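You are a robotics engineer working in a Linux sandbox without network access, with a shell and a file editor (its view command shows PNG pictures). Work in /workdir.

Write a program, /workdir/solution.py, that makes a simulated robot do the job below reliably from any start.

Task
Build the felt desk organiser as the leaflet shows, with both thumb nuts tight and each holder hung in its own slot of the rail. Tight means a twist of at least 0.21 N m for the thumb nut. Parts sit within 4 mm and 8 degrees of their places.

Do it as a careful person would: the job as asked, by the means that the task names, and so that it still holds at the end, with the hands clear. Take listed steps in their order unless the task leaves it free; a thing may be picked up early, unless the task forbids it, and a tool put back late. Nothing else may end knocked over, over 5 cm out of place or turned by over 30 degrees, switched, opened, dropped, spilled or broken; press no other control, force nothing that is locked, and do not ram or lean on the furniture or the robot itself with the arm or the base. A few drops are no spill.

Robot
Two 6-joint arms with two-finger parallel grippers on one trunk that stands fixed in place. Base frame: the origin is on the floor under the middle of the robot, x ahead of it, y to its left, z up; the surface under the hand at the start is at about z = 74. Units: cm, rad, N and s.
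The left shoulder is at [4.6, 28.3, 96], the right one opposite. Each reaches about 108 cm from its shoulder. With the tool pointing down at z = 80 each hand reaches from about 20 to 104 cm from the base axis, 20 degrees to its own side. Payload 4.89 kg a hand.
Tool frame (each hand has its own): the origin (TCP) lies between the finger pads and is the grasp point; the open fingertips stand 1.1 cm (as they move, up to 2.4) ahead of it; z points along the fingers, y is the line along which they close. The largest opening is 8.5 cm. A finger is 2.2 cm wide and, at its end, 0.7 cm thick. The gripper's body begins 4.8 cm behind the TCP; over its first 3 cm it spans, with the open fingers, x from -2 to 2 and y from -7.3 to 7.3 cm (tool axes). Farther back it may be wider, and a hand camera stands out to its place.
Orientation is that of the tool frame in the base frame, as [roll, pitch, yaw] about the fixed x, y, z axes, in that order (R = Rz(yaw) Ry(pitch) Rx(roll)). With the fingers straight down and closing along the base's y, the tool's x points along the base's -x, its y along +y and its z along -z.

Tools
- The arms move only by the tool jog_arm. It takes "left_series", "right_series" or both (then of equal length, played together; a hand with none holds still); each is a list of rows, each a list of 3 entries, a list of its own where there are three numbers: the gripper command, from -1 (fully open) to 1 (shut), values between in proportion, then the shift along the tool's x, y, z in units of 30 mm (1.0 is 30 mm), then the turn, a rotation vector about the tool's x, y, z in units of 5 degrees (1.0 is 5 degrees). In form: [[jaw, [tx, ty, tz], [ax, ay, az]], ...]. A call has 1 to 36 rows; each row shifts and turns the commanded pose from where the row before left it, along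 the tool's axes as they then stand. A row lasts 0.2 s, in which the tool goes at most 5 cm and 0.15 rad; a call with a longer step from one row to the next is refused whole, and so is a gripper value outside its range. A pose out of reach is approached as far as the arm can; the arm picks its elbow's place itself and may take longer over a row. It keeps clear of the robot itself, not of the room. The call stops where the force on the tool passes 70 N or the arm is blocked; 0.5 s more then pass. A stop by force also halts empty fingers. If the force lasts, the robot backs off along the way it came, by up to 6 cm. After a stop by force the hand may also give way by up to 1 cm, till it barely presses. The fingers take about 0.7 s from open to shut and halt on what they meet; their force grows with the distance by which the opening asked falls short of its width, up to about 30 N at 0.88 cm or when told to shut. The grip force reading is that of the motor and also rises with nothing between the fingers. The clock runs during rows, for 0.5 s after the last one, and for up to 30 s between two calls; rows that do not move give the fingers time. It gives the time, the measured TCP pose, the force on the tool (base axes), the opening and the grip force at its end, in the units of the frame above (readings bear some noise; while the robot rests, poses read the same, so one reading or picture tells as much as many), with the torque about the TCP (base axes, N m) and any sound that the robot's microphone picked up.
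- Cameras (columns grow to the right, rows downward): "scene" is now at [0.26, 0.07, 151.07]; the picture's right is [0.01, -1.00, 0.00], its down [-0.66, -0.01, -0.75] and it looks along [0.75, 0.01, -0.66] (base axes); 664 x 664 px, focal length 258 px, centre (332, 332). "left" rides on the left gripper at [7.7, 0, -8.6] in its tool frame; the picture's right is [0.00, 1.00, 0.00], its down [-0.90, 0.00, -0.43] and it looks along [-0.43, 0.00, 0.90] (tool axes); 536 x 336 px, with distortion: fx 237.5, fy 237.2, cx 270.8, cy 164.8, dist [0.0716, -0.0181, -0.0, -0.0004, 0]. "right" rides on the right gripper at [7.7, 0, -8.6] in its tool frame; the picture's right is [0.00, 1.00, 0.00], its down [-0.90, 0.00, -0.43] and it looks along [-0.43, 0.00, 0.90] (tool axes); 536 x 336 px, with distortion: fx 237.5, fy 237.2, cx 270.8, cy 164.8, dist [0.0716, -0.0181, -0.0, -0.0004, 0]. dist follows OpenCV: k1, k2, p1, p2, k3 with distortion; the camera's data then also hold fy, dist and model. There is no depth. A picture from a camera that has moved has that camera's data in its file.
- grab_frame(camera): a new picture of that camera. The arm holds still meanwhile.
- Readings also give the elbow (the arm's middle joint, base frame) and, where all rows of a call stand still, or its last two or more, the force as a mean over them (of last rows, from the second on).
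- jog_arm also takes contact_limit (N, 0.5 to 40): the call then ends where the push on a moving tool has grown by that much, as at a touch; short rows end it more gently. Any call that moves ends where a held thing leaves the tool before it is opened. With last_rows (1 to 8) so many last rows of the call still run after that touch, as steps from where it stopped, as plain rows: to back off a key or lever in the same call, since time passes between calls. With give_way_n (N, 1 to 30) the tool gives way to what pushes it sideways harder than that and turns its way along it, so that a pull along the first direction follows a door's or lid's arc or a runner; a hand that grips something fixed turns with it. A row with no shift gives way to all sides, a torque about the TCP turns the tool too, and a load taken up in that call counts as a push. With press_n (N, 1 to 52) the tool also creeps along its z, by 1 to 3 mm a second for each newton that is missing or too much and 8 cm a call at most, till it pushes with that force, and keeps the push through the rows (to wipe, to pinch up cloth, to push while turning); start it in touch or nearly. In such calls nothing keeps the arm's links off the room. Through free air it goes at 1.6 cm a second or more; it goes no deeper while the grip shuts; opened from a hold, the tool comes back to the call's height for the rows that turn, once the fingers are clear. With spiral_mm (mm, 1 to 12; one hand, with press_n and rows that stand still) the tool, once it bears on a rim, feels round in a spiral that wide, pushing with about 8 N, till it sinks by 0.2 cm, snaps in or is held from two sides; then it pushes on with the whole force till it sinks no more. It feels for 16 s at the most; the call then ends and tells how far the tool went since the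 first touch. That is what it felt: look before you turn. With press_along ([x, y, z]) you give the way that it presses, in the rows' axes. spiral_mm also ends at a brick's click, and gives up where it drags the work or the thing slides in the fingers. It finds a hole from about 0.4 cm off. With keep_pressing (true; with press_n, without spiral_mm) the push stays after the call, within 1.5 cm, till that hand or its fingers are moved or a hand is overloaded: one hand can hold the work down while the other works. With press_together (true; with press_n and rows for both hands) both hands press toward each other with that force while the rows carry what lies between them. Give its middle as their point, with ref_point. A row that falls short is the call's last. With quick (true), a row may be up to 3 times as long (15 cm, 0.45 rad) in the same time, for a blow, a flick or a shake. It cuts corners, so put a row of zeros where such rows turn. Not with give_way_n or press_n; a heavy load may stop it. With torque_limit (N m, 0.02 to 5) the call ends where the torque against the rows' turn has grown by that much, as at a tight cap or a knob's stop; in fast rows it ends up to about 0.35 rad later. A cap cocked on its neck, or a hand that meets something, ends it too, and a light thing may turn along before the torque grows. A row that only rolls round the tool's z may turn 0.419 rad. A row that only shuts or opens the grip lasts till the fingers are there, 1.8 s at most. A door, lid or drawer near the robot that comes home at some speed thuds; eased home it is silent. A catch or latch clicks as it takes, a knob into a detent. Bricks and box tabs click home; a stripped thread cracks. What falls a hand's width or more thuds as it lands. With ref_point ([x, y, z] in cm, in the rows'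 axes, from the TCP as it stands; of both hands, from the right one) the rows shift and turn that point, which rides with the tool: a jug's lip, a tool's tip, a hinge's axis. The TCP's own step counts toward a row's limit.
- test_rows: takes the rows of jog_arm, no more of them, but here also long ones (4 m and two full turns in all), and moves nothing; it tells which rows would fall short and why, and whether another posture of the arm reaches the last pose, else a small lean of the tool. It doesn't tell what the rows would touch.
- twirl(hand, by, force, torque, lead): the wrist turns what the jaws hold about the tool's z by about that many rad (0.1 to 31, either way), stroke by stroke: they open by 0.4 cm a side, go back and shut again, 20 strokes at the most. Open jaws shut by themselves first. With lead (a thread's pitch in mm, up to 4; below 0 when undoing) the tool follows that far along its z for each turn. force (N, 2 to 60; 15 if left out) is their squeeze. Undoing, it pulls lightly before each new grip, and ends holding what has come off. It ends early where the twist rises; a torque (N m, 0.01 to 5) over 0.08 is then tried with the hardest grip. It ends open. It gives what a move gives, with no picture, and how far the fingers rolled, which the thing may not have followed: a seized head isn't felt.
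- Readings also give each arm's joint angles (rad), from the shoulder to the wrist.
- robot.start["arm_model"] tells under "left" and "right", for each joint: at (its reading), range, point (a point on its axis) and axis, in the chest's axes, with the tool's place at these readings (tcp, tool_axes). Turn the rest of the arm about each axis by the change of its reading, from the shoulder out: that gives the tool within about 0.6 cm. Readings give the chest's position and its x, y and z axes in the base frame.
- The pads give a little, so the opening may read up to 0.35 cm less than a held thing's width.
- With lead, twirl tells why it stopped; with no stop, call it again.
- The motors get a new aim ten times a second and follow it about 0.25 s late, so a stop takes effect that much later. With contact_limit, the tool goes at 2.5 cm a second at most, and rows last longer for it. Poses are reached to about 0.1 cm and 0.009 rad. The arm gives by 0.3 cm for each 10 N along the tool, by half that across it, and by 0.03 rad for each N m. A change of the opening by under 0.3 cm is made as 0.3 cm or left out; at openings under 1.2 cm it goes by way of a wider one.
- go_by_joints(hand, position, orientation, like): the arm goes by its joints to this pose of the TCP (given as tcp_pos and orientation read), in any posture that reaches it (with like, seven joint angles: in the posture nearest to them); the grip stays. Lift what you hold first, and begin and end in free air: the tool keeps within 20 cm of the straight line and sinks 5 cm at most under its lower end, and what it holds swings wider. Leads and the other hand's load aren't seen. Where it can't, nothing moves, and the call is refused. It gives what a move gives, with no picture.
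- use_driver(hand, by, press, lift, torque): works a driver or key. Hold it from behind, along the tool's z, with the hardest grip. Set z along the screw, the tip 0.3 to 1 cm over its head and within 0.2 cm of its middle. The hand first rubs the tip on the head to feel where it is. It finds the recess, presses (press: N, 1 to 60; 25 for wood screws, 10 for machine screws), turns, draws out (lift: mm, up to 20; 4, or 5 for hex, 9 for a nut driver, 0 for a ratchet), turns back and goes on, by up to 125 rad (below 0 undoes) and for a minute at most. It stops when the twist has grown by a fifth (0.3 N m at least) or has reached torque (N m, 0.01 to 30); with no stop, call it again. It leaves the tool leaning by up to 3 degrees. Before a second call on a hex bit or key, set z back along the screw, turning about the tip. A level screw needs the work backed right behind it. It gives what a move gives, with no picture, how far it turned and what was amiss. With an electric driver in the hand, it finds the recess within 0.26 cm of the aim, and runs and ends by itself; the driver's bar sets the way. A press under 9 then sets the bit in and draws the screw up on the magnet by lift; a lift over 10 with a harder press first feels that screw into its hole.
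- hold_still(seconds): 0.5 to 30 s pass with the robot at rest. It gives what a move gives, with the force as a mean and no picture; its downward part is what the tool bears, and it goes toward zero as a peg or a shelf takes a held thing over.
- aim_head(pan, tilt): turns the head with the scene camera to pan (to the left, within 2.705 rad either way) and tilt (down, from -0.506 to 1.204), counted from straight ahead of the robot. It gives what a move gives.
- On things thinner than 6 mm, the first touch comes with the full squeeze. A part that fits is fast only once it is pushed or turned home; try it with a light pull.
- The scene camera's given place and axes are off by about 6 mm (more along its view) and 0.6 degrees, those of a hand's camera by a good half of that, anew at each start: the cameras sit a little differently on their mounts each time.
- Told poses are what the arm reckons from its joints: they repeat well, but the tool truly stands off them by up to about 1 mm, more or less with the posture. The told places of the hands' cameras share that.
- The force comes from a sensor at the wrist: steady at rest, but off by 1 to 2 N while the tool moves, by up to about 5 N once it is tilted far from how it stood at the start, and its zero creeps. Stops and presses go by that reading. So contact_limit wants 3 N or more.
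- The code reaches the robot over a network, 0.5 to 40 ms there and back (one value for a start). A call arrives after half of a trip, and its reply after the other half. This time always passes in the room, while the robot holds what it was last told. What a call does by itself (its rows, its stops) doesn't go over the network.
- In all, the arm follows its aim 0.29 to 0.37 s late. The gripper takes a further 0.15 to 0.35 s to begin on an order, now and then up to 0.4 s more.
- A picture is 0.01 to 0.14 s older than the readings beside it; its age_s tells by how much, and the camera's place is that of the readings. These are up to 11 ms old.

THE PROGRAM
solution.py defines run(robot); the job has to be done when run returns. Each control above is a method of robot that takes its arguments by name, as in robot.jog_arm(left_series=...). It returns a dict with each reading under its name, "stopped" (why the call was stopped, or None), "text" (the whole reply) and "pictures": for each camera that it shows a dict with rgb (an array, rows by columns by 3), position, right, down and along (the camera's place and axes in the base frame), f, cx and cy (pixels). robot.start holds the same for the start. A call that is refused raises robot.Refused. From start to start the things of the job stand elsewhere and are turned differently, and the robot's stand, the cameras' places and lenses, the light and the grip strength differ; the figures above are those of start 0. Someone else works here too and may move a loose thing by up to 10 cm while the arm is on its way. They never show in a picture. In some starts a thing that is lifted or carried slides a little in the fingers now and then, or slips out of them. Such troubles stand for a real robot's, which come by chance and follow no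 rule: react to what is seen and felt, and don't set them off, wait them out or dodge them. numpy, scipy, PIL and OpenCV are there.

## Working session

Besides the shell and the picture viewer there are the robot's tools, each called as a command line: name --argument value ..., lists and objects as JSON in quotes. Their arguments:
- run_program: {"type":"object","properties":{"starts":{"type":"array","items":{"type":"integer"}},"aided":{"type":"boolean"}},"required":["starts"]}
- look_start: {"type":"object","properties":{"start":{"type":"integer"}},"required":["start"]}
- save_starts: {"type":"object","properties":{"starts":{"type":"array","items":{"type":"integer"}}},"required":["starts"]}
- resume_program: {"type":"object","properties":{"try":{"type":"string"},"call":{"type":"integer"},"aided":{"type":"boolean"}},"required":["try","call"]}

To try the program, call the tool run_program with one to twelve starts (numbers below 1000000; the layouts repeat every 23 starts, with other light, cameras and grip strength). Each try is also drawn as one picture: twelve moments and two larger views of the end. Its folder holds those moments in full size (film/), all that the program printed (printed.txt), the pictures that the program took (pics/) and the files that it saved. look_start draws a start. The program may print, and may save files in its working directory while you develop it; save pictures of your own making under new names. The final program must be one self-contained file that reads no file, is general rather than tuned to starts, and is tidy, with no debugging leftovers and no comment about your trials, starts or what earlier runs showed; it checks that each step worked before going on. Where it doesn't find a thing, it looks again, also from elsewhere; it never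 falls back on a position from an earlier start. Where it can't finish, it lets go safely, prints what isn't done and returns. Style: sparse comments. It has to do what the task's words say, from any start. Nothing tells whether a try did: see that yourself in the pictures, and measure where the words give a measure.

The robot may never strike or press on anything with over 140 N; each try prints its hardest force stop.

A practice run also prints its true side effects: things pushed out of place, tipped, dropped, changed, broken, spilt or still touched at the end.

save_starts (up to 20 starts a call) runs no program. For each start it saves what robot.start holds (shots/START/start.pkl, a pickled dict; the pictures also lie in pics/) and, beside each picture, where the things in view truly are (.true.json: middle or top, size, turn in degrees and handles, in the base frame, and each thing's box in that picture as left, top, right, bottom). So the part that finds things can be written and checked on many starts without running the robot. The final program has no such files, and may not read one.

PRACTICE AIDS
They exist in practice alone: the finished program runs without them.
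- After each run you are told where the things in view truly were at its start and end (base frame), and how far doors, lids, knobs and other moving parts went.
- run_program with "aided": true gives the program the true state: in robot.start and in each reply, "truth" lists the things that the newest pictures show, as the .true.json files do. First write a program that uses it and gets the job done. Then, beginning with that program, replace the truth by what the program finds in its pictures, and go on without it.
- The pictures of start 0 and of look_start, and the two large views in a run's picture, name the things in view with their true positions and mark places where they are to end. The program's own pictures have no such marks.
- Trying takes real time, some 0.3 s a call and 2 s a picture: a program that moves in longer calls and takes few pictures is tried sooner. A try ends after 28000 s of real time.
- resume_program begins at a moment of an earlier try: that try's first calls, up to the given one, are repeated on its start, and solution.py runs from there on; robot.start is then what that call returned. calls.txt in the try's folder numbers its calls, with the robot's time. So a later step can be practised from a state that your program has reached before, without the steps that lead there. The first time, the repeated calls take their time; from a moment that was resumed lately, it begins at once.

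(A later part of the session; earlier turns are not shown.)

```bash
cd /workdir; cat dev/src/g_building.py dev/z_debug.py
```

```text
# Building. For each part in the leaflet's order: its place on the base, and the height at which it goes in.

SEATS = {"first post": (pose((-ROD, 0, PLATE)), ROD_TOP),
         "second post": (pose((ROD, 0, PLATE), about(Z, 180)), ROD_TOP),
         "wide panel": (pose((0, 0, RIB)), POST_TOP),
         "rail": (pose((0, 0, 8.6)), POST_TOP),
         "narrow panel": (pose((0, 0, 11.0)), POST_TOP),
         "top bar": (pose((0, 0, POST_TOP)), ROD_TOP),
         "first nut": (pose((-ROD, 0, 17.1)), ROD_TOP),
         "second nut": (pose((ROD, 0, 17.1)), ROD_TOP)}
for _name, _x in reversed(SLOTS.items()):
    _foot = 11.3 - SHAPES[_name].corners[:, 2].max()
    SEATS[_name] = pose((_x, -1.27, _foot)), _foot + 1.25
FRAME = Solids.join([SHAPES["base"].solids] + [SHAPES[name].solids.at(SEATS[name][0]) for name in list(SEATS)[:6]])
RELEASED = np.array([0.2, 0.2, 0.3, 0.02, 0.02, 0.02])
TIGHT = 0.32


def coaxial(tools):
    return tools[:, 2, 2] < -0.999


def fetching(arms, part, obstacles):
    grasps = part.shape.grasps
    return min((effort(arm, grasps, lowered(part.T), obstacles) + grasps.poor).min() for arm in arms)


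class Builder(Handler):
    def small_parts(self):
        return [part for part in self.parts.values() if part.shape.radius < 7]

    def seat(self, part):
        return self.base.T @ SEATS[part.name][0]

    def rise(self, part):
        seat, entry = SEATS[part.name]
        return entry - seat[2, 3]

    def offset(self, part):
        """The part's shift from its seat in the base's axes, and its turn in degrees."""
        turned, seat = part.T @ part.shape.twins, self.seat(part)
        angles = apart(turned, seat)[1]
        shift = place(turned[angles.argmin()], part.shape.middle) - place(seat, part.shape.middle)
        return shift @ self.base.T[:3, :3], angles.min()

    def is_seated(self, part):
        shift, angle = self.offset(part)
        return norm(shift) < 0.38 and angle < (1.5 if part.shape.radius > 12 else 12 if part.shape is NUT else 7.5)

    def is_engaged(self, part):
        """Whether the part is already on its rod, in its grooves or in its slot."""
        shift, angle = self.offset(part)
        return (norm(shift[:2]) < 0.5 and -0.5 < shift[2] < self.rise(part) - 0.2
                and (angle < 12 or part.shape is POST and part.T[2, 2] > 0.99))

    def hover(self, part):
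        """Where the part waits before it goes in, from its seat."""
        return (0, -1.3, self.rise(part) + 0.6) if part.name in SLOTS else (0, 0, self.rise(part) + 1.3)

    def plan(self, part, site=None, keep_out=None):
        base, seat = self.base.T if site is None else site, SEATS[part.name][0]
        twins, first = part.shape.twins[::2 if part.shape is NUT else 1], self.hover(part)
        if self.is_engaged(part):
            twins, first = twins[[apart(base @ seat @ twins, part.T)[1].argmin()]], self.offset(part)[0]
        shifts = np.vstack([first, np.outer(np.linspace(first[2], 0, 2 + int(first[2] / 3)), Z)])
        ways = [base @ pose(shifts) @ seat @ twin for twin in twins]
        return Plan(self, part, ways, coaxial if part.shape is NUT else None, keep_out)

    def choose_site(self):
        """Where the base is best slid to, so that the hands reach all over it."""
        base, small = self.base, self.small_parts()
        x, y, yaw = np.mgrid[-28:5, -12:13:2, -24:25:8].reshape(3, -1)
        sites = nudged(base.T, np.c_[x, y, np.zeros((len(x), 3)), np.radians(yaw)], base.centre())
        cost = 0.1 * np.hypot(x, y) + 0.04 * abs(yaw) + 2 * (abs(x) + abs(y) + abs(yaw) > 0)
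        fetcher = min(self.arms, key=lambda arm: norm(arm.shoulder - self.parts["wide panel"].centre()))
        probes = [(self.arms, pose([(x, 0, 21)], DOWN), 2, 900) for x in (-ROD, ROD)]
        probes += [(self.arms, pose([(x, -3.5, 18)], about(X, 15) @ DOWN), 2, 100) for x in SLOTS.values()]
        probes += [([fetcher], pose([(-3, 0, 25), (3, 0, 25)], DOWN), 6, 25)]
        for arms, tools, weight, fine in probes:
            stretch = np.min([arm.posture(sites @ tool)[0] for arm in arms for tool in tools], 0)
            cost += weight * ramp(stretch, REACH - 4, REACH - 1) + fine * ramp(stretch, REACH - 1.2, REACH + 9)
        cost += 30 * ramp(self.room(carry(sites, base.shape.corners)).min(1), 3, 0)
        sites, cost = sites[np.argsort(cost)[:900]], np.sort(cost)[:900]
        swept = base.shape.solids[:1].at(between(base.T, sites[:, None], np.linspace(0, 1, 7)))
        fixed = self.others(base, *small)
        cost += 100 * (swept.gap(fixed).min(1) < min(base.solids().gap(fixed) - 0.05, 1.2))
        cost += 6 * ramp(FRAME.at(sites).gap(fixed, 6.0), 6, 0) ** 2
        in_way = np.array([(swept.gap(p.solids()).min(1) < 1.0) & (apart(sites, base.T)[0] > 0.1) for p in small])
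        cost += 3.5 * in_way.sum(0) + sum(ramp(FRAME.at(sites).gap(p.solids(), 4.0), 4, 1) * ~flags
                                          for p, flags in zip(small, in_way))
        return sites[cost.argmin()]

    def prepare(self):
        """Clears the way for the base and slides it within reach; tells whether it is there."""
        if self.site is None:
            self.site = self.choose_site()
        base, site = self.base, self.site
        swept = base.shape.solids[:1].at(straight(base.T, site, 3)).flat()
        far = apart(base.T, site)[0] > 0.9 or apart(base.T, site)[1] > 4
        later = solids_of(self.fixtures) + FRAME.at(site)
        for part in sorted(self.small_parts(), key=lambda p: not self.holder(p)):
            if (self.holder(part) or far and part.solids().gap(swept) < 0.9
                    or fetching(self.arms, part, later) > fetching(self.arms, part, self.others(part)) + 6):
                self.advance(self.plan(part, site, swept + FRAME.at(site)))
                return False
        if far:
            self.drag(site)
        return not far

    def drag(self, site):
        """Slides the base over the table by its two rods."""
        base, holds = self.base, {}
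        path = straight(base.T, site, 0.5)
        heading, pitch, roll, height = np.array(list(product(range(-60, 61, 15), (25, 35, 45, 55), (0, 180),
                                                             (6, 8, 10, 12, 14)))).T
        R = about(Z, heading) @ about(Y, -pitch) @ DOWN @ about(Z, roll)
        for arm in self.arms:
            rod = ROD * arm.side * np.sign(base.T[1, 0]) * X
            tools = pose(place(path, rod)[:, None] + height[:, None] * Z - R[:, :, 2], R)
            ends = tools[[0, -1]] @ pose(-BACK * Z)
            checked = np.concatenate([tools[::4], tools[-1:], ends])
            gap = (arm.links(checked) + hand_solids(4.0).at(checked)).gap(self.others(base) + TOP).min(0)
            gap = np.minimum(gap, hand_solids(4.0).at(tools[0]).gap(base.solids()))
            cost = strain(arm, checked).max(0) + 0.15 * height + 4 * ramp(gap, 1.5, 0.3) + 0.01 * abs(heading)
            cost[(gap < 0.3) | (heading * arm.side > 15)] = NEVER
            if cost.min() == NEVER:
                raise NoWay("no way to take the base by its rods")
            holds[arm] = rod, height[cost.argmin()], R[cost.argmin()]

        def tool(arm, T):
            rod, height, R = holds[arm]
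            return pose(place(T, rod) + height * Z - R[:, 2], R)

        for arm in self.arms:
            self.jaws(arm, 4.0)
            self.travel(arm, tool(arm, base.T) @ pose(-BACK * Z))
        self.check_base()
        for arm in self.arms:
            if self.glide(arm, tool(arm, base.T), 0.6, contact_limit=6):
                raise Trouble("a hand met something on its way to a rod")
        for arm in self.arms:
            self.jaws(arm, 0)
        stopped = "a rod was missed"
        if all(0.3 < arm.width < 0.9 for arm in self.arms):
            path = straight(base.T, site, 0.5)
            stopped = self.jog({arm: arm.rows_through(tool(arm, path)) for arm in self.arms}, contact_limit=25)
            base.move(path[sum(apart(tool(arm, path), arm.T)[0] for arm in self.arms).argmin()])
        for arm in self.arms:
            self.jaws(arm, 4.0)
            self.back_off(arm)
        self.check_base()
        if stopped:
            raise Trouble(f"sliding the base: {stopped}")

    def check_base(self):
        self.base.shots = [self.shoot(arm) for arm in self.arms]
        if not self.refit(self.base, self.base.shots, doubt=SETTLED):
            raise Lost(self.base, "is not where it was")

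    def watch(self, arm, part, way):
        """Shots of the held part over its place, by the free hand from two sides and by its own."""
        observer, seat = self.other(arm), SEATS[part.name][0]
        spots = [(x, 0, SEATS[part.name][1]) for x in ([-15, 15] if part.shape.radius > 12 else [seat[0, 3]])]
        spots = carry(self.base.T, np.array([(seat[0, 3], -1, 11)] if part.name in SLOTS else spots, float))
        spot = spots[norm(spots - observer.shoulder, axis=1).argmin()]
        edge_sets = [e[norm(e[:, :3] - spot, axis=1) < 6] for e in (part.edges(), self.base.edges())]
        tools = np.concatenate([way, way[-1:] @ pose(-BACK * Z)])
        views = self.viewpoints(observer, edge_sets, 2, keep_out=arm.solids(tools).flat())
        return self.look_from(observer, views[::-1]) + [self.shoot(arm)]

    def insert(self, arm, part, seat):
        """Brings the held part to its seat, given in the base's frame, and lets go of it there."""
        rise, hover = self.rise(part), self.hover(part)

        def tool(height, ahead=0.0):
            return self.base.T @ pose((0, ahead, height)) @ seat @ inv(arm.hold)

        if not self.is_engaged(part):
            if abs(self.offset(part)[0][:2]).max() > 2:
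                self.lift(arm)
            self.travel(arm, tool(hover[2], hover[1]))
            for _ in range(3):
                shots = self.watch(arm, part, np.array([tool(h) for h in np.linspace(rise, 0, 5)]))
                if not self.refit(part, shots, True):
                    raise Trouble(f"the {part.name} cannot be made out in the hand")
                seen = carry(part.T, part.shape.corners)
                self.settle(arm, tool(hover[2], hover[1]), 0.1)
                if norm(carry(part.T, part.shape.corners) - seen, axis=1).max() < 0.8:
                    break
            self.settle(arm, tool(rise + 0.4))
            stopped = self.glide(arm, tool(rise - 0.8), 0.12, contact_limit=4)
            if stopped and part.shape is not NUT:
                self.glide(arm, tool(hover[2]), 0.5)
                raise Trouble(f"the {part.name} did not go in")
        if part.shape is NUT:
            return self.tighten(arm, part)
        if self.offset(part)[0][2] > 1:
            self.glide(arm, tool(0.5), 0.5, contact_limit=12)
        self.glide(arm, tool(-0.3), 0.15, contact_limit=10)
        self.let_go(arm)
        self.verify(part)

    def tighten(self, arm, part):
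        arm.part = None
        for _ in range(3):
            reply = self.read(self.robot.twirl(hand=arm.name, by=31, force=15, torque=TIGHT, lead=1.0))
        arm.asked = arm.width
        part.T = self.seat(part)
        self.let_go(arm)
        self.verify(part)

    def verify(self, part):
        shots = [self.shoot(arm) for arm in self.arms if apart(arm.T, arm.home)[0] > 3]
        if not self.refit(part, shots, True, RELEASED):
            raise Lost(part, "is not to be seen in its place")

    def mount(self, part):
        """Does the next step for a part; tells whether it is in place."""
        if not self.holder(part) and self.is_seated(part):
            if part.name not in SLOTS:
                part.T = self.seat(part)
            self.base.mounted.append(part)
            return True
        plan = self.plan(part)
        arm = self.advance(plan)
        if arm:
            self.insert(arm, part, inv(self.base.T) @ plan.ways[plan.step[3]][-1])
        return False

    def assign(self, first, second):
        """Gives two like parts the seats that are the easier to get them to."""
        costs = []
        for _ in range(2):
            costs.append(sum(min(self.plan(part).cost, 50) for part in (first, second)))
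            first.T, second.T, first.shots, second.shots = second.T, first.T, second.shots, first.shots
        if costs[1] < costs[0]:
            first.T, second.T, first.shots, second.shots = second.T, first.T, second.shots, first.shots

    def persist(self, step, rounds):
        """Repeats a step until it tells that it is done, and picks up after whatever goes wrong."""
        troubles = 0
        for _ in range(rounds):
            try:
                for part in self.parts.values():
                    if part.lost:
                        self.locate(part)
                if step():
                    return
            except (Trouble, self.robot.Refused) as trouble:
                print(trouble)
                troubles += 1
                if troubles > 8:
                    break
        raise Trouble("too many attempts")

    def build(self):
        self.site = None
        self.survey()
        if not self.base.mounted:
            self.persist(self.prepare, 30)
        for name in SEATS:
            if self.parts[name] in self.base.mounted:
                continue
            if name.startswith("first"):
                self.assign(self.parts[name], self.parts[name.replace("first", "second")])
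            self.persist(partial(self.mount, self.parts[name]), 16)
        for arm in self.arms:
            self.withdraw(arm)


def run(robot):
    builder = Builder(robot)
    try:
        builder.build()
    except Trouble as trouble:
        print(trouble)


# ---- development only ----
import pickle, traceback, time, builtins
RESUME = None
LOG = open("log.txt", "w") if __name__ != "sol" else None
TN={'organiser base':('base',(0,-1.85,9.05)),'wide felt panel':('wide panel',(0,0,3.6)),'narrow felt panel':('narrow panel',(0,0,2.5)),'slotted rail':('rail',(0,-.38,1.2)),'top bar':('top bar',(0,0,.5)),
 'pen cup':('pen cup',(0,-1.7,3.75)),'clip dish':('clip dish',(0,-1.6,1.6)),'marker pocket':('marker pocket',(0,-1.02,2.75)),'cable hook':('cable hook',(0,-1.3,2.5)),'grooved post':('post',(.4,0,7.65)),'thumb nut':('nut',(0,0,.8))}
def r_(v, n=2): return np.round(np.asarray(v, float), n).tolist()
class Proxy:
    def __init__(s, robot): s.r, s.n, s.start, s.Refused, s.truth, s.clock = robot, 0, robot.start, robot.Refused, None, 0
    def __getattr__(s, name):
        def call(**k):
            o = getattr(s.r, name)(**k); s.n += 1; s.clock = o.get("clock", s.clock)
            if name == "grab_frame": s.truth = o.get("truth"); return o
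            who = [f.name for f in traceback.extract_stack()[:-1] if f.name not in ("jog", "call", "persist", "build", "run", "w", "advance", "mount")][-3:]
            hs = [h for h in ("left", "right") if h + "_series" in k or k.get("hand") == h]
            LOG.write(f"  {s.n} t{s.clock:.0f} {'/'.join(who)} " + " ".join(f"{h[0]} p{r_(o[h+'_tcp_pos'])} F{r_(o[h+'_ft_force'],1)} M{r_(o[h+'_moment'])} w{o[h+'_opening']}" for h in hs)
                      + (f" STOP {o['stopped']}" if o["stopped"] else "") + (f" HEARD {o['heard']}" if o.get("heard") else "") + "\n"); LOG.flush()
            if name == "twirl": LOG.write("TWIRL " + o["text"][:500].replace("\n", " | ") + "\n")
            return o
        return call
def log(*a):
    LOG.write(f"# {PROXY.n} " + " ".join(map(str, a)) + "\n"); LOG.flush()
def print(*a):
    log("PRINT", *a); builtins.print(PROXY.n, *a)
def vs_truth(part):
    out = ""
    key = part.name.split()[-1] if part.shape in (POST, NUT) else part.name
    c = [(t, place(part.T, TN[t["name"]][1]) - t["centre"]) for t in PROXY.truth or [] if TN.get(t["name"], [0])[0] == key]
    if c:
        t, e = min(c, key=lambda x: norm(x[1]))
        out = f" err{r_(e)} yaw{np.degrees(np.arctan2(part.T[1,0],part.T[0,0])):.1f}/{t['yaw']} tilt{np.degrees(np.arccos(min(1,part.T[2,2]))):.1f}/{t['tilt']}"
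    return out
def overlay(shots, things, others, centre, name, size):
    ims = []
    for shot in shots[-6:]:
        half = int(np.clip(size * 237 / norm(shot.eye - centre), 40, 170)); sc = 200 / half
        o = shot.project(np.array([centre], float))[0][0].round() - half
        im = cv2.warpAffine((255 * (shot.image / 255) ** .7).astype("uint8"), np.array([[sc, 0, -o[0] * sc], [0, sc, -o[1] * sc]], float), (400, 400), flags=cv2.INTER_CUBIC)
        for t in things:
            f = shot.match(t.edges(), t.solids(), others + solids_of([x for x in things if x is not t]), 1.5)
            if f is not None:
                for q, off, g in zip((shot.project(f[0])[0] - o) * sc, f[2], f[3]):
                    cv2.circle(im, (int(q[0] * 16), int(q[1] * 16)), 16, (0, 255, 0) if g > 6 and abs(off) < .8 else (255, 0, 255), -1, cv2.LINE_AA, 4)
        ims.append(im[::-1, ::-1] if shot.R[2, 1] > 0 else im)
    if ims: cv2.imwrite(f"ov_{PROXY.n:04d}_{name.replace(' ', '_')}.jpg", np.hstack(ims)[:, :, ::-1])
class Debug(Builder):
    def refit(s, part, shots, with_base=False, doubt=None):
        T0, B0 = part.T, s.base.T
        v = super().refit(part, shots, with_base, doubt)
        extra = f" base moved {r_(s.base.T[:3,3]-B0[:3,3])} {apart(B0,s.base.T)[1]:.2f}deg{vs_truth(s.base)} off {r_(s.offset(part)[0])} {s.offset(part)[1]:.1f}" if with_base else ""
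        log(f"refit {part.name} n{len(shots)} seen {s.seen:.2f} moved {r_(part.centre()-place(T0,part.shape.middle))} {apart(T0,part.T)[1]:.1f}deg{vs_truth(part)}{extra}")
        overlay(shots, [part] + [s.base] * with_base, s.others(part, *[s.base] * with_base), part.centre(), part.name, part.shape.radius + 3)
        return v
    def confirm(s, part, leaning=False):
        ok = super().confirm(part, leaning)
        log(f"confirm {part.name} {ok} leaning {leaning} at {r_(part.centre(),1)} merit {merit(part, part.shots[:2], s.others(part)):.2f}{vs_truth(part)}")
        overlay(part.shots[:2], [part], s.others(part), part.centre(), "c_" + part.name, part.shape.radius + 3)
        return ok
    def advance(s, plan):
        if plan.step:
            arm, g, act, _ = plan.step; T = plan.part.T @ plan.grasps.T[g]
            log(f"plan {plan.part.name} {arm.name} {act} cost {plan.cost:.1f} tool z{r_(T[:3,2])} x{r_(T[:3,0])} at {r_(plan.grasps.T[g][:3,3],1)}")
        return super().advance(plan)
    def survey(s):
        if RESUME:
            st = pickle.load(open(RESUME, "rb")); PROXY.n = st["n"]
            for n, (T, lost) in st["parts"].items(): s.parts[n].T, s.parts[n].lost = T, lost
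            s.base.mounted = [s.parts[n] for n in st["mounted"]]
            s.fixtures = [Thing(n, {"leaflet": LEAFLET, "peg holder": PEG_HOLDER, "slotted holder": SLOTTED_HOLDER}.get(n) or fixture_shape(b), T) for n, T, b in st["fixtures"]]
            s.table, s.bare, s.site = st["table"], st["bare"], st["site"]
            for a, (e, w, asked, part, hold, span) in zip(s.arms, st["arms"]):
                a.camera.error, a.camera.wood, a.asked, a.part, a.hold, a.span = e, w, asked, s.parts.get(part), hold, span
            return
        super().survey()
        log("survey", [(t.name, r_(t.centre(), 0)) for t in s.fixtures], [r_(a.camera.error, 3) for a in s.arms])
        for p in s.parts.values(): log(f"  {p.name} {r_(p.centre(),1)} merit {merit(p, p.shots, s.others(p)):.2f}{vs_truth(p)}")
    def persist(s, step, rounds):
        def w():
            pickle.dump(dict(n=PROXY.n, parts={n: (p.T, p.lost) for n, p in s.parts.items()}, mounted=[p.name for p in s.base.mounted], table=s.table, bare=s.bare.astype("f2"), site=s.site,
                             fixtures=[(t.name, t.T, [tuple(np.c_[t.shape.corners.min(0), t.shape.corners.max(0)].ravel())]) for t in s.fixtures],
                             arms=[(a.camera.error, a.camera.wood, a.asked, a.part and a.part.name, a.hold, a.span) for a in s.arms]), open(f"st_{PROXY.n:04d}.pkl", "wb"))
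            return step()
        return super().persist(w, rounds)
_Builder, _run = Builder, run
def run(robot):
    global PROXY, Builder
    PROXY, Builder = Proxy(robot), Debug
    t0, c0 = time.time(), time.process_time()
    try: _run(PROXY)
    except Exception: log(traceback.format_exc()); builtins.print(traceback.format_exc()[-900:])
    builtins.print(f"calls {PROXY.n} clock {PROXY.clock:.0f} wall {time.time()-t0:.0f} cpu {time.process_time()-c0:.0f}")
```

```bash
cd /workdir; cat tools/lg.sh tools/ov.py dev/ed.py dev/fake.py; ls runs/013_start0 | head -80; tools/lg.sh 013_start0 61 110 '^#|STOP' | cut -c1-260
```

```text
#!/bin/sh
# lg.sh run from to [grep]
awk -v a=$2 -v b=$3 '{n=($1=="#")?$2:$1; if (n+0>=a && n+0<=b || $1=="TWIRL" && p) {print; p=1} else p=0}' /workdir/runs/$1/log.txt | sed 's/<module>\///; s/stopped in row/row/; s/(left hand)//; s/(right hand)//; s/: the force on the tool changed by as much as was asked.*/ limit/; s/, /,/g; s/close_ups\///' | grep -E "${4:-.}" | grep -v "look_from\|withdraw" | cut -c1-230
import sys,glob,cv2,numpy as np
run=sys.argv[1]; ims=[cv2.imread(f) for n in sys.argv[2:] for f in sorted(glob.glob(f'/workdir/runs/{run}/ov_{int(n):04d}_*'))]
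t=[im[:,i:i+400] for im in ims for i in range(0,im.shape[1],400)]; c=3 if len(t) in(3,5,6,9) else min(4,len(t))
while len(t)%c: t.append(t[0]*0)
cv2.imwrite('/workdir/view/a.png',np.vstack([np.hstack(t[i:i+c]) for i in range(0,len(t),c)]))
def sub(p,a,b):
    import glob
    p=glob.glob('/workdir/dev/src/'+p+'*')[0]; s=open(p).read(); assert s.count(a)==1,(p,s.count(a),a); open(p,'w').write(s.replace(a,b))
def span(p,a,z,b):
    import glob
    p=glob.glob('/workdir/dev/src/'+p+'*')[0]; s=open(p).read(); assert s.count(a)==1,(p,s.count(a),a); i=s.index(a); j=s.index(z,i) if z else len(s); open(p,'w').write(s[:i]+b+s[j:])
"""kinematic fake robot; vision replaced by truth"""
from data import *
import sol, traceback
class Refused(Exception): pass
class Fake:
    Refused=Refused
    def __init__(s,k):
        s.start=pickle.load(open(f'/workdir/shots/{k%23}/start.pkl','rb')); s.o=dict(s.start); s.calls=0; s.t=0; s.pics=0; s.b=None; s.worst=9
        s.T={n:pose(s.o[n+'_tcp_pos'],Rotation.from_euler('xyz',s.o[n+'_orientation']).as_matrix()) for n in('left','right')}
    def jog_arm(s,left_series=None,right_series=None,**k):
        s.calls+=1
        for n,rows in(('left',left_series),('right',right_series)):
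            if not rows: continue
            assert len(rows)<=36
            arm=getattr(s.b,n); path=[]
            for j,t,a in rows:
                assert -1<=j<=1 and norm(t)*3<=5.0 and norm(a)*np.radians(5)<=.15,(j,t,a)
                s.T[n]=s.T[n]@pose(np.array(t)*3,rot(np.radians(a)*5)); path.append(s.T[n])
            st,ro,ok=arm.posture(np.array(path))
            if st.max()>81.3 or abs(ro).max()>3.04: print('   !!unreachable',n,st.max().round(1),abs(ro).max().round(2),[f.name for f in traceback.extract_stack()[-6:-2]])
            w=(1-j)*4.25
            s.o[n+'_opening']=w if w>=s.o[n+'_opening'] and not arm.part else max(w,s.stop(arm,w))
            s.o[n+'_tcp_pos']=s.T[n][:3,3]; s.o[n+'_orientation']=Rotation.from_matrix(s.T[n][:3,:3]).as_euler('xyz')
        s.t+=.2*len(left_series or right_series)+.5
        s.o['stopped']=None; return dict(s.o)
    def stop(s,arm,w):
        if arm.part: return arm.span
        f=[f.name for f in traceback.extract_stack()]
        return (.56 if w==0 and 'drag' in f else s.b.want if 'take' in f and w<s.b.want else 0)
    def twirl(s,hand,**k): s.o[hand+'_opening']=3.6; return dict(s.o,text='')
class FB(Builder):
    def __init__(s,r,k):
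        r.b=s; s.k=k; super().__init__(r); s.steps=[]
    def shoot(s,arm): s.robot.pics+=1; return None
    def refit(s,*a,**k): return True
    def inspect(s,*a): s.robot.pics+=1
    def take(s,arm,part,grasp,width): s.want=width; return super().take(arm,part,grasp,width)
    def set_down(s,arm,T):
        part=arm.part; super().set_down(arm,T)
    def verify(s,part): part.T=s.seat(part); s.robot.pics+=2
    def advance(s,plan):
        if plan.step: 
            arm,g,act,wh=plan.step; T=(plan.part.T@plan.grasps.T[g])
            s.steps.append(f'{plan.part.name.split()[-1]}:{arm.name[0]}{"" if act=="mount" else act.split()[0].upper()}{plan.cost:.1f}')
        return super().advance(plan)
    def drag(s,site):
        s.steps.append(f'DRAG{s.base.T[:2,3].round().tolist()}->{site[:2,3].round().tolist()},{apart(site,s.base.T)[1]:.0f}'); super().drag(site)
    def survey(s):
        s.fixtures=[Thing('unseen',UNSEEN,pose())]
        n=len(s.overview()); 
        if n<12: print('  only',n,'views')
        tr=truth(s.k)
        if s.k==3: tr['rail']=nudged(tr['rail'],np.array([0,0,.5,0,.035,0]),tr['rail'][:3,3])
        for n,p in s.parts.items(): p.T=tr[n]; p.lost=False
        s.fixtures=[Thing('leaflet',LEAFLET,pose((max(107,s.base.T[0,3]+9),s.base.T[1,3],74),about(Z,-90)@about(X,-27)))]
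        s.table=np.zeros(CELLS[:2],np.uint8); x0=min(p.centre()[0] for p in s.parts.values())-4
        s.table[int((x0-54)*2):,:int((s.parts['wide panel'].centre()[1]+8+72)*2)]=1
        class Sp:
            seen=np.full(CELLS,5)
            def ground(q,c): return np.ones(CELLS[:2])
        s.note_fixtures(Sp())
if __name__=='__main__':
  for k in map(int,sys.argv[1:]):
    t0=time.time(); r=Fake(k); b=FB(r,k)
    sol.print=lambda *a:(print('  ',*a) if 'in place' not in str(a[0]) and a[0]!='' else None)
    try: b.build(); ok='ok'
    except Trouble as e: ok='FAIL '+str(e)
    print(k,ok,' '.join(b.steps),f'| calls {r.calls} t {r.t:.0f} pics {r.pics} cpu {time.time()-t0:.0f}',flush=True)
calls.txt
film
film.png
log.txt
ov_0065_first_post.jpg
ov_0068_first_post.jpg
ov_0076_first_post.jpg
ov_0089_first_post.jpg
ov_0093_second_post.jpg
ov_0096_second_post.jpg
ov_0101_second_post.jpg
ov_0104_second_post.jpg
ov_0107_second_post.jpg
ov_0118_second_post.jpg
ov_0122_second_post.jpg
ov_0125_second_post.jpg
ov_0143_c_second_post.jpg
ov_0146_second_post.jpg
ov_0149_second_post.jpg
ov_0154_second_post.jpg
ov_0161_second_post.jpg
ov_0164_second_post.jpg
ov_0173_second_post.jpg
ov_0183_second_post.jpg
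ov_0193_second_post.jpg
ov_0199_second_post.jpg
ov_0209_second_post.jpg
ov_0218_second_post.jpg
ov_0227_second_post.jpg
ov_0238_second_post.jpg
pics
printed.txt
solution.py
st_0061.pkl
st_0089.pkl
st_0118.pkl
st_0143.pkl
st_0158.pkl
st_0180.pkl
st_0190.pkl
st_0196.pkl
st_0206.pkl
st_0215.pkl
st_0224.pkl
st_0235.pkl
# 61 plan first post right mount cost 2.8 tool z[0.7,-0.08,-0.71] x[-0.7,0.08,-0.71] at [0.4,-1.8,10.3]
# 65 refit first post n1 seen 0.68 moved [-0.01,-0.06,0.09] 2.8deg err[0.01,-0.06,0.11] yaw-99.2/-97.0 tilt0.0/0
# 68 refit first post n1 seen 0.72 moved [-0.02,0.0,0.0] 0.0deg err[-0.01,-0.06,0.11] yaw-99.2/-97.0 tilt0.0/0
# 76 refit first post n3 seen 0.83 moved [-0.04,0.05,-0.04] 0.6deg err[-0.03,0.07,-0.0] yaw-90.1/-90.0 tilt0.6/0 base moved [-0.24,-0.07,-0.01] 0.30deg err[-0.2,-0.02,0.04] yaw-90.4/-90.0 tilt0.0/0 off [-0.16,0.1,18.44] 0.6
# 89 refit first post n2 seen 0.80 moved [-0.08,-0.03,-0.15] 0.8deg err[-0.05,0.04,-0.03] yaw-90.3/-91.0 tilt0.3/0 base moved [0.12,-0.03,0.01] 0.10deg err[-0.08,-0.05,0.06] yaw-90.3/-90.0 tilt0.0/0 off [0.04,-0.11,0.0] 0.3
# 89 plan second post right mount cost 2.9 tool z[0.05,0.5,-0.87] x[0.09,0.86,0.5] at [1.6,0.0,10.8]
# 93 refit second post n1 seen 0.77 moved [-0.02,-0.05,-0.0] 0.3deg err[0.05,-0.03,-0.0] yaw-96.5/-97.0 tilt0.0/0
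# 96 refit second post n1 seen 0.63 moved [0.03,-0.06,0.02] 0.2deg err[0.09,-0.1,0.02] yaw-96.7/-97.0 tilt0.0/0
# 101 refit second post n1 seen 0.62 moved [-0.04,0.95,-0.16] 7.5deg err[-0.01,0.9,0.06] yaw89.2/90.0 tilt7.7/2 base moved [0.12,-0.0,0.0] 0.06deg err[0.05,-0.05,0.06] yaw-90.4/-90.0 tilt0.0/0 off [-1.02,-0.01,18.41] 7.7
# 104 refit second post n1 seen 0.57 moved [-0.13,0.49,0.05] 4.1deg err[-0.14,1.42,-0.06] yaw90.1/90.0 tilt3.9/6 base moved [0.01,0.0,-0.0] 0.03deg err[0.05,-0.05,0.06] yaw-90.4/-90.0 tilt0.0/0 off [-0.54,-0.16,18.59] 4.0
# 107 refit second post n1 seen 0.64 moved [0.01,0.01,0.04] 0.1deg err[-0.14,1.38,-0.14] yaw89.6/89.0 tilt0.1/10 base moved [-0.04,-0.0,-0.0] 0.06deg err[0.01,-0.05,0.06] yaw-90.4/-90.0 tilt0.0/0 off [-0.0,0.0,18.5] 0.1
```

```bash
cd /workdir; python tools/ov.py 013_start0 76 101 104 107; grep -E '^  (9[0-9]|10[0-9]|11[0-8]) ' runs/013_start0/log.txt | cut -c1-200
```

```text
  90 t209 take/withdraw/travel l p[50.04, 42.1, 110.04] F[0.1, 0.2, -0.2] M[-0.03, 0.0, 0.0] w8.53
  91 t215 <module>/take/travel r p[93.68, -41.38, 95.37] F[0.0, -0.1, -1.6] M[0.14, -0.03, 0.03] w3.64
  92 t216 <module>/take/jaws r p[93.69, -41.38, 95.29] F[1.1, -0.9, -1.3] M[0.22, 0.12, 0.1] w5.24
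  94 t218 <module>/take/glide r p[93.7, -39.0, 90.87] F[-0.4, -0.7, -0.5] M[0.15, -0.07, -0.02] w5.24
  95 t221 <module>/take/glide r p[94.05, -36.5, 86.51] F[1.3, -0.8, -0.5] M[0.15, 0.16, 0.12] w5.24
  97 t223 <module>/take/jaws r p[94.05, -36.5, 86.49] F[0.6, -0.2, -0.4] M[0.08, 0.09, 0.07] w2.2
  98 t225 insert/lift/glide r p[94.03, -36.48, 90.49] F[0.6, -1.5, -2.6] M[0.28, 0.08, 0.06] w2.2
  99 t233 <module>/insert/travel r p[80.54, -15.45, 105.59] F[-0.3, 1.7, -1.3] M[-0.2, -0.04, 0.05] w2.2
  100 t234 <module>/insert/travel r p[81.25, -15.16, 104.14] F[-0.1, 1.7, -1.7] M[-0.23, -0.03, 0.01] w2.2
  102 t236 insert/settle/glide r p[81.23, -15.81, 104.07] F[-0.2, 2.2, -1.5] M[-0.24, 0.0, 0.01] w2.2
  103 t237 insert/settle/glide r p[81.23, -15.69, 104.21] F[0.2, 1.1, -1.2] M[-0.09, 0.03, -0.01] w2.2
  105 t239 insert/settle/glide r p[81.32, -16.02, 104.1] F[0.3, 1.7, -1.7] M[-0.2, 0.02, -0.02] w2.2
  106 t240 insert/settle/glide r p[81.25, -16.02, 104.06] F[-0.1, 1.8, -1.3] M[-0.18, -0.01, 0.0] w2.2
  108 t241 insert/settle/glide r p[81.27, -16.06, 103.18] F[0.2, 2.2, -0.7] M[-0.13, 0.03, -0.02] w2.2
  109 t242 insert/settle/glide r p[81.27, -16.06, 103.16] F[0.1, 2.4, -1.3] M[-0.24, 0.0, 0.0] w2.2
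  110 t243 insert/settle/glide r p[81.22, -16.05, 103.2] F[-0.2, 1.5, -1.3] M[-0.14, -0.01, 0.0] w2.2
  111 t244 insert/settle/glide r p[81.26, -15.96, 103.19] F[0.3, 1.9, -2.0] M[-0.24, 0.03, -0.02] w2.2
  112 t248 <module>/insert/glide r p[81.3, -16.03, 101.98] F[0.2, 2.0, -0.9] M[-0.16, 0.04, -0.01] w2.2
  113 t255 <module>/insert/glide r p[81.19, -16.36, 88.31] F[0.2, -6.1, 2.9] M[-0.24, 0.13, -0.06] w2.2
  114 t258 <module>/insert/glide r p[81.21, -16.35, 85.99] F[-0.5, -4.1, 0.5] M[-0.32, 0.17, -0.04] w2.2
  115 t260 <module>/insert/glide r p[81.26, -16.37, 85.72] F[0.4, 1.3, 1.0] M[-0.26, 0.06, -0.03] w2.2 STOP stopped in row 7 (right hand): the force on the tool changed by as much as was asked; the co
  116 t261 insert/let_go/jaws r p[81.26, -16.37, 85.72] F[0.2, 2.2, 0.5] M[-0.19, 0.02, -0.01] w2.96
  117 t263 let_go/back_off/glide r p[81.2, -13.03, 89.43] F[0.6, 2.0, 0.6] M[-0.14, 0.07, -0.07] w2.96
```

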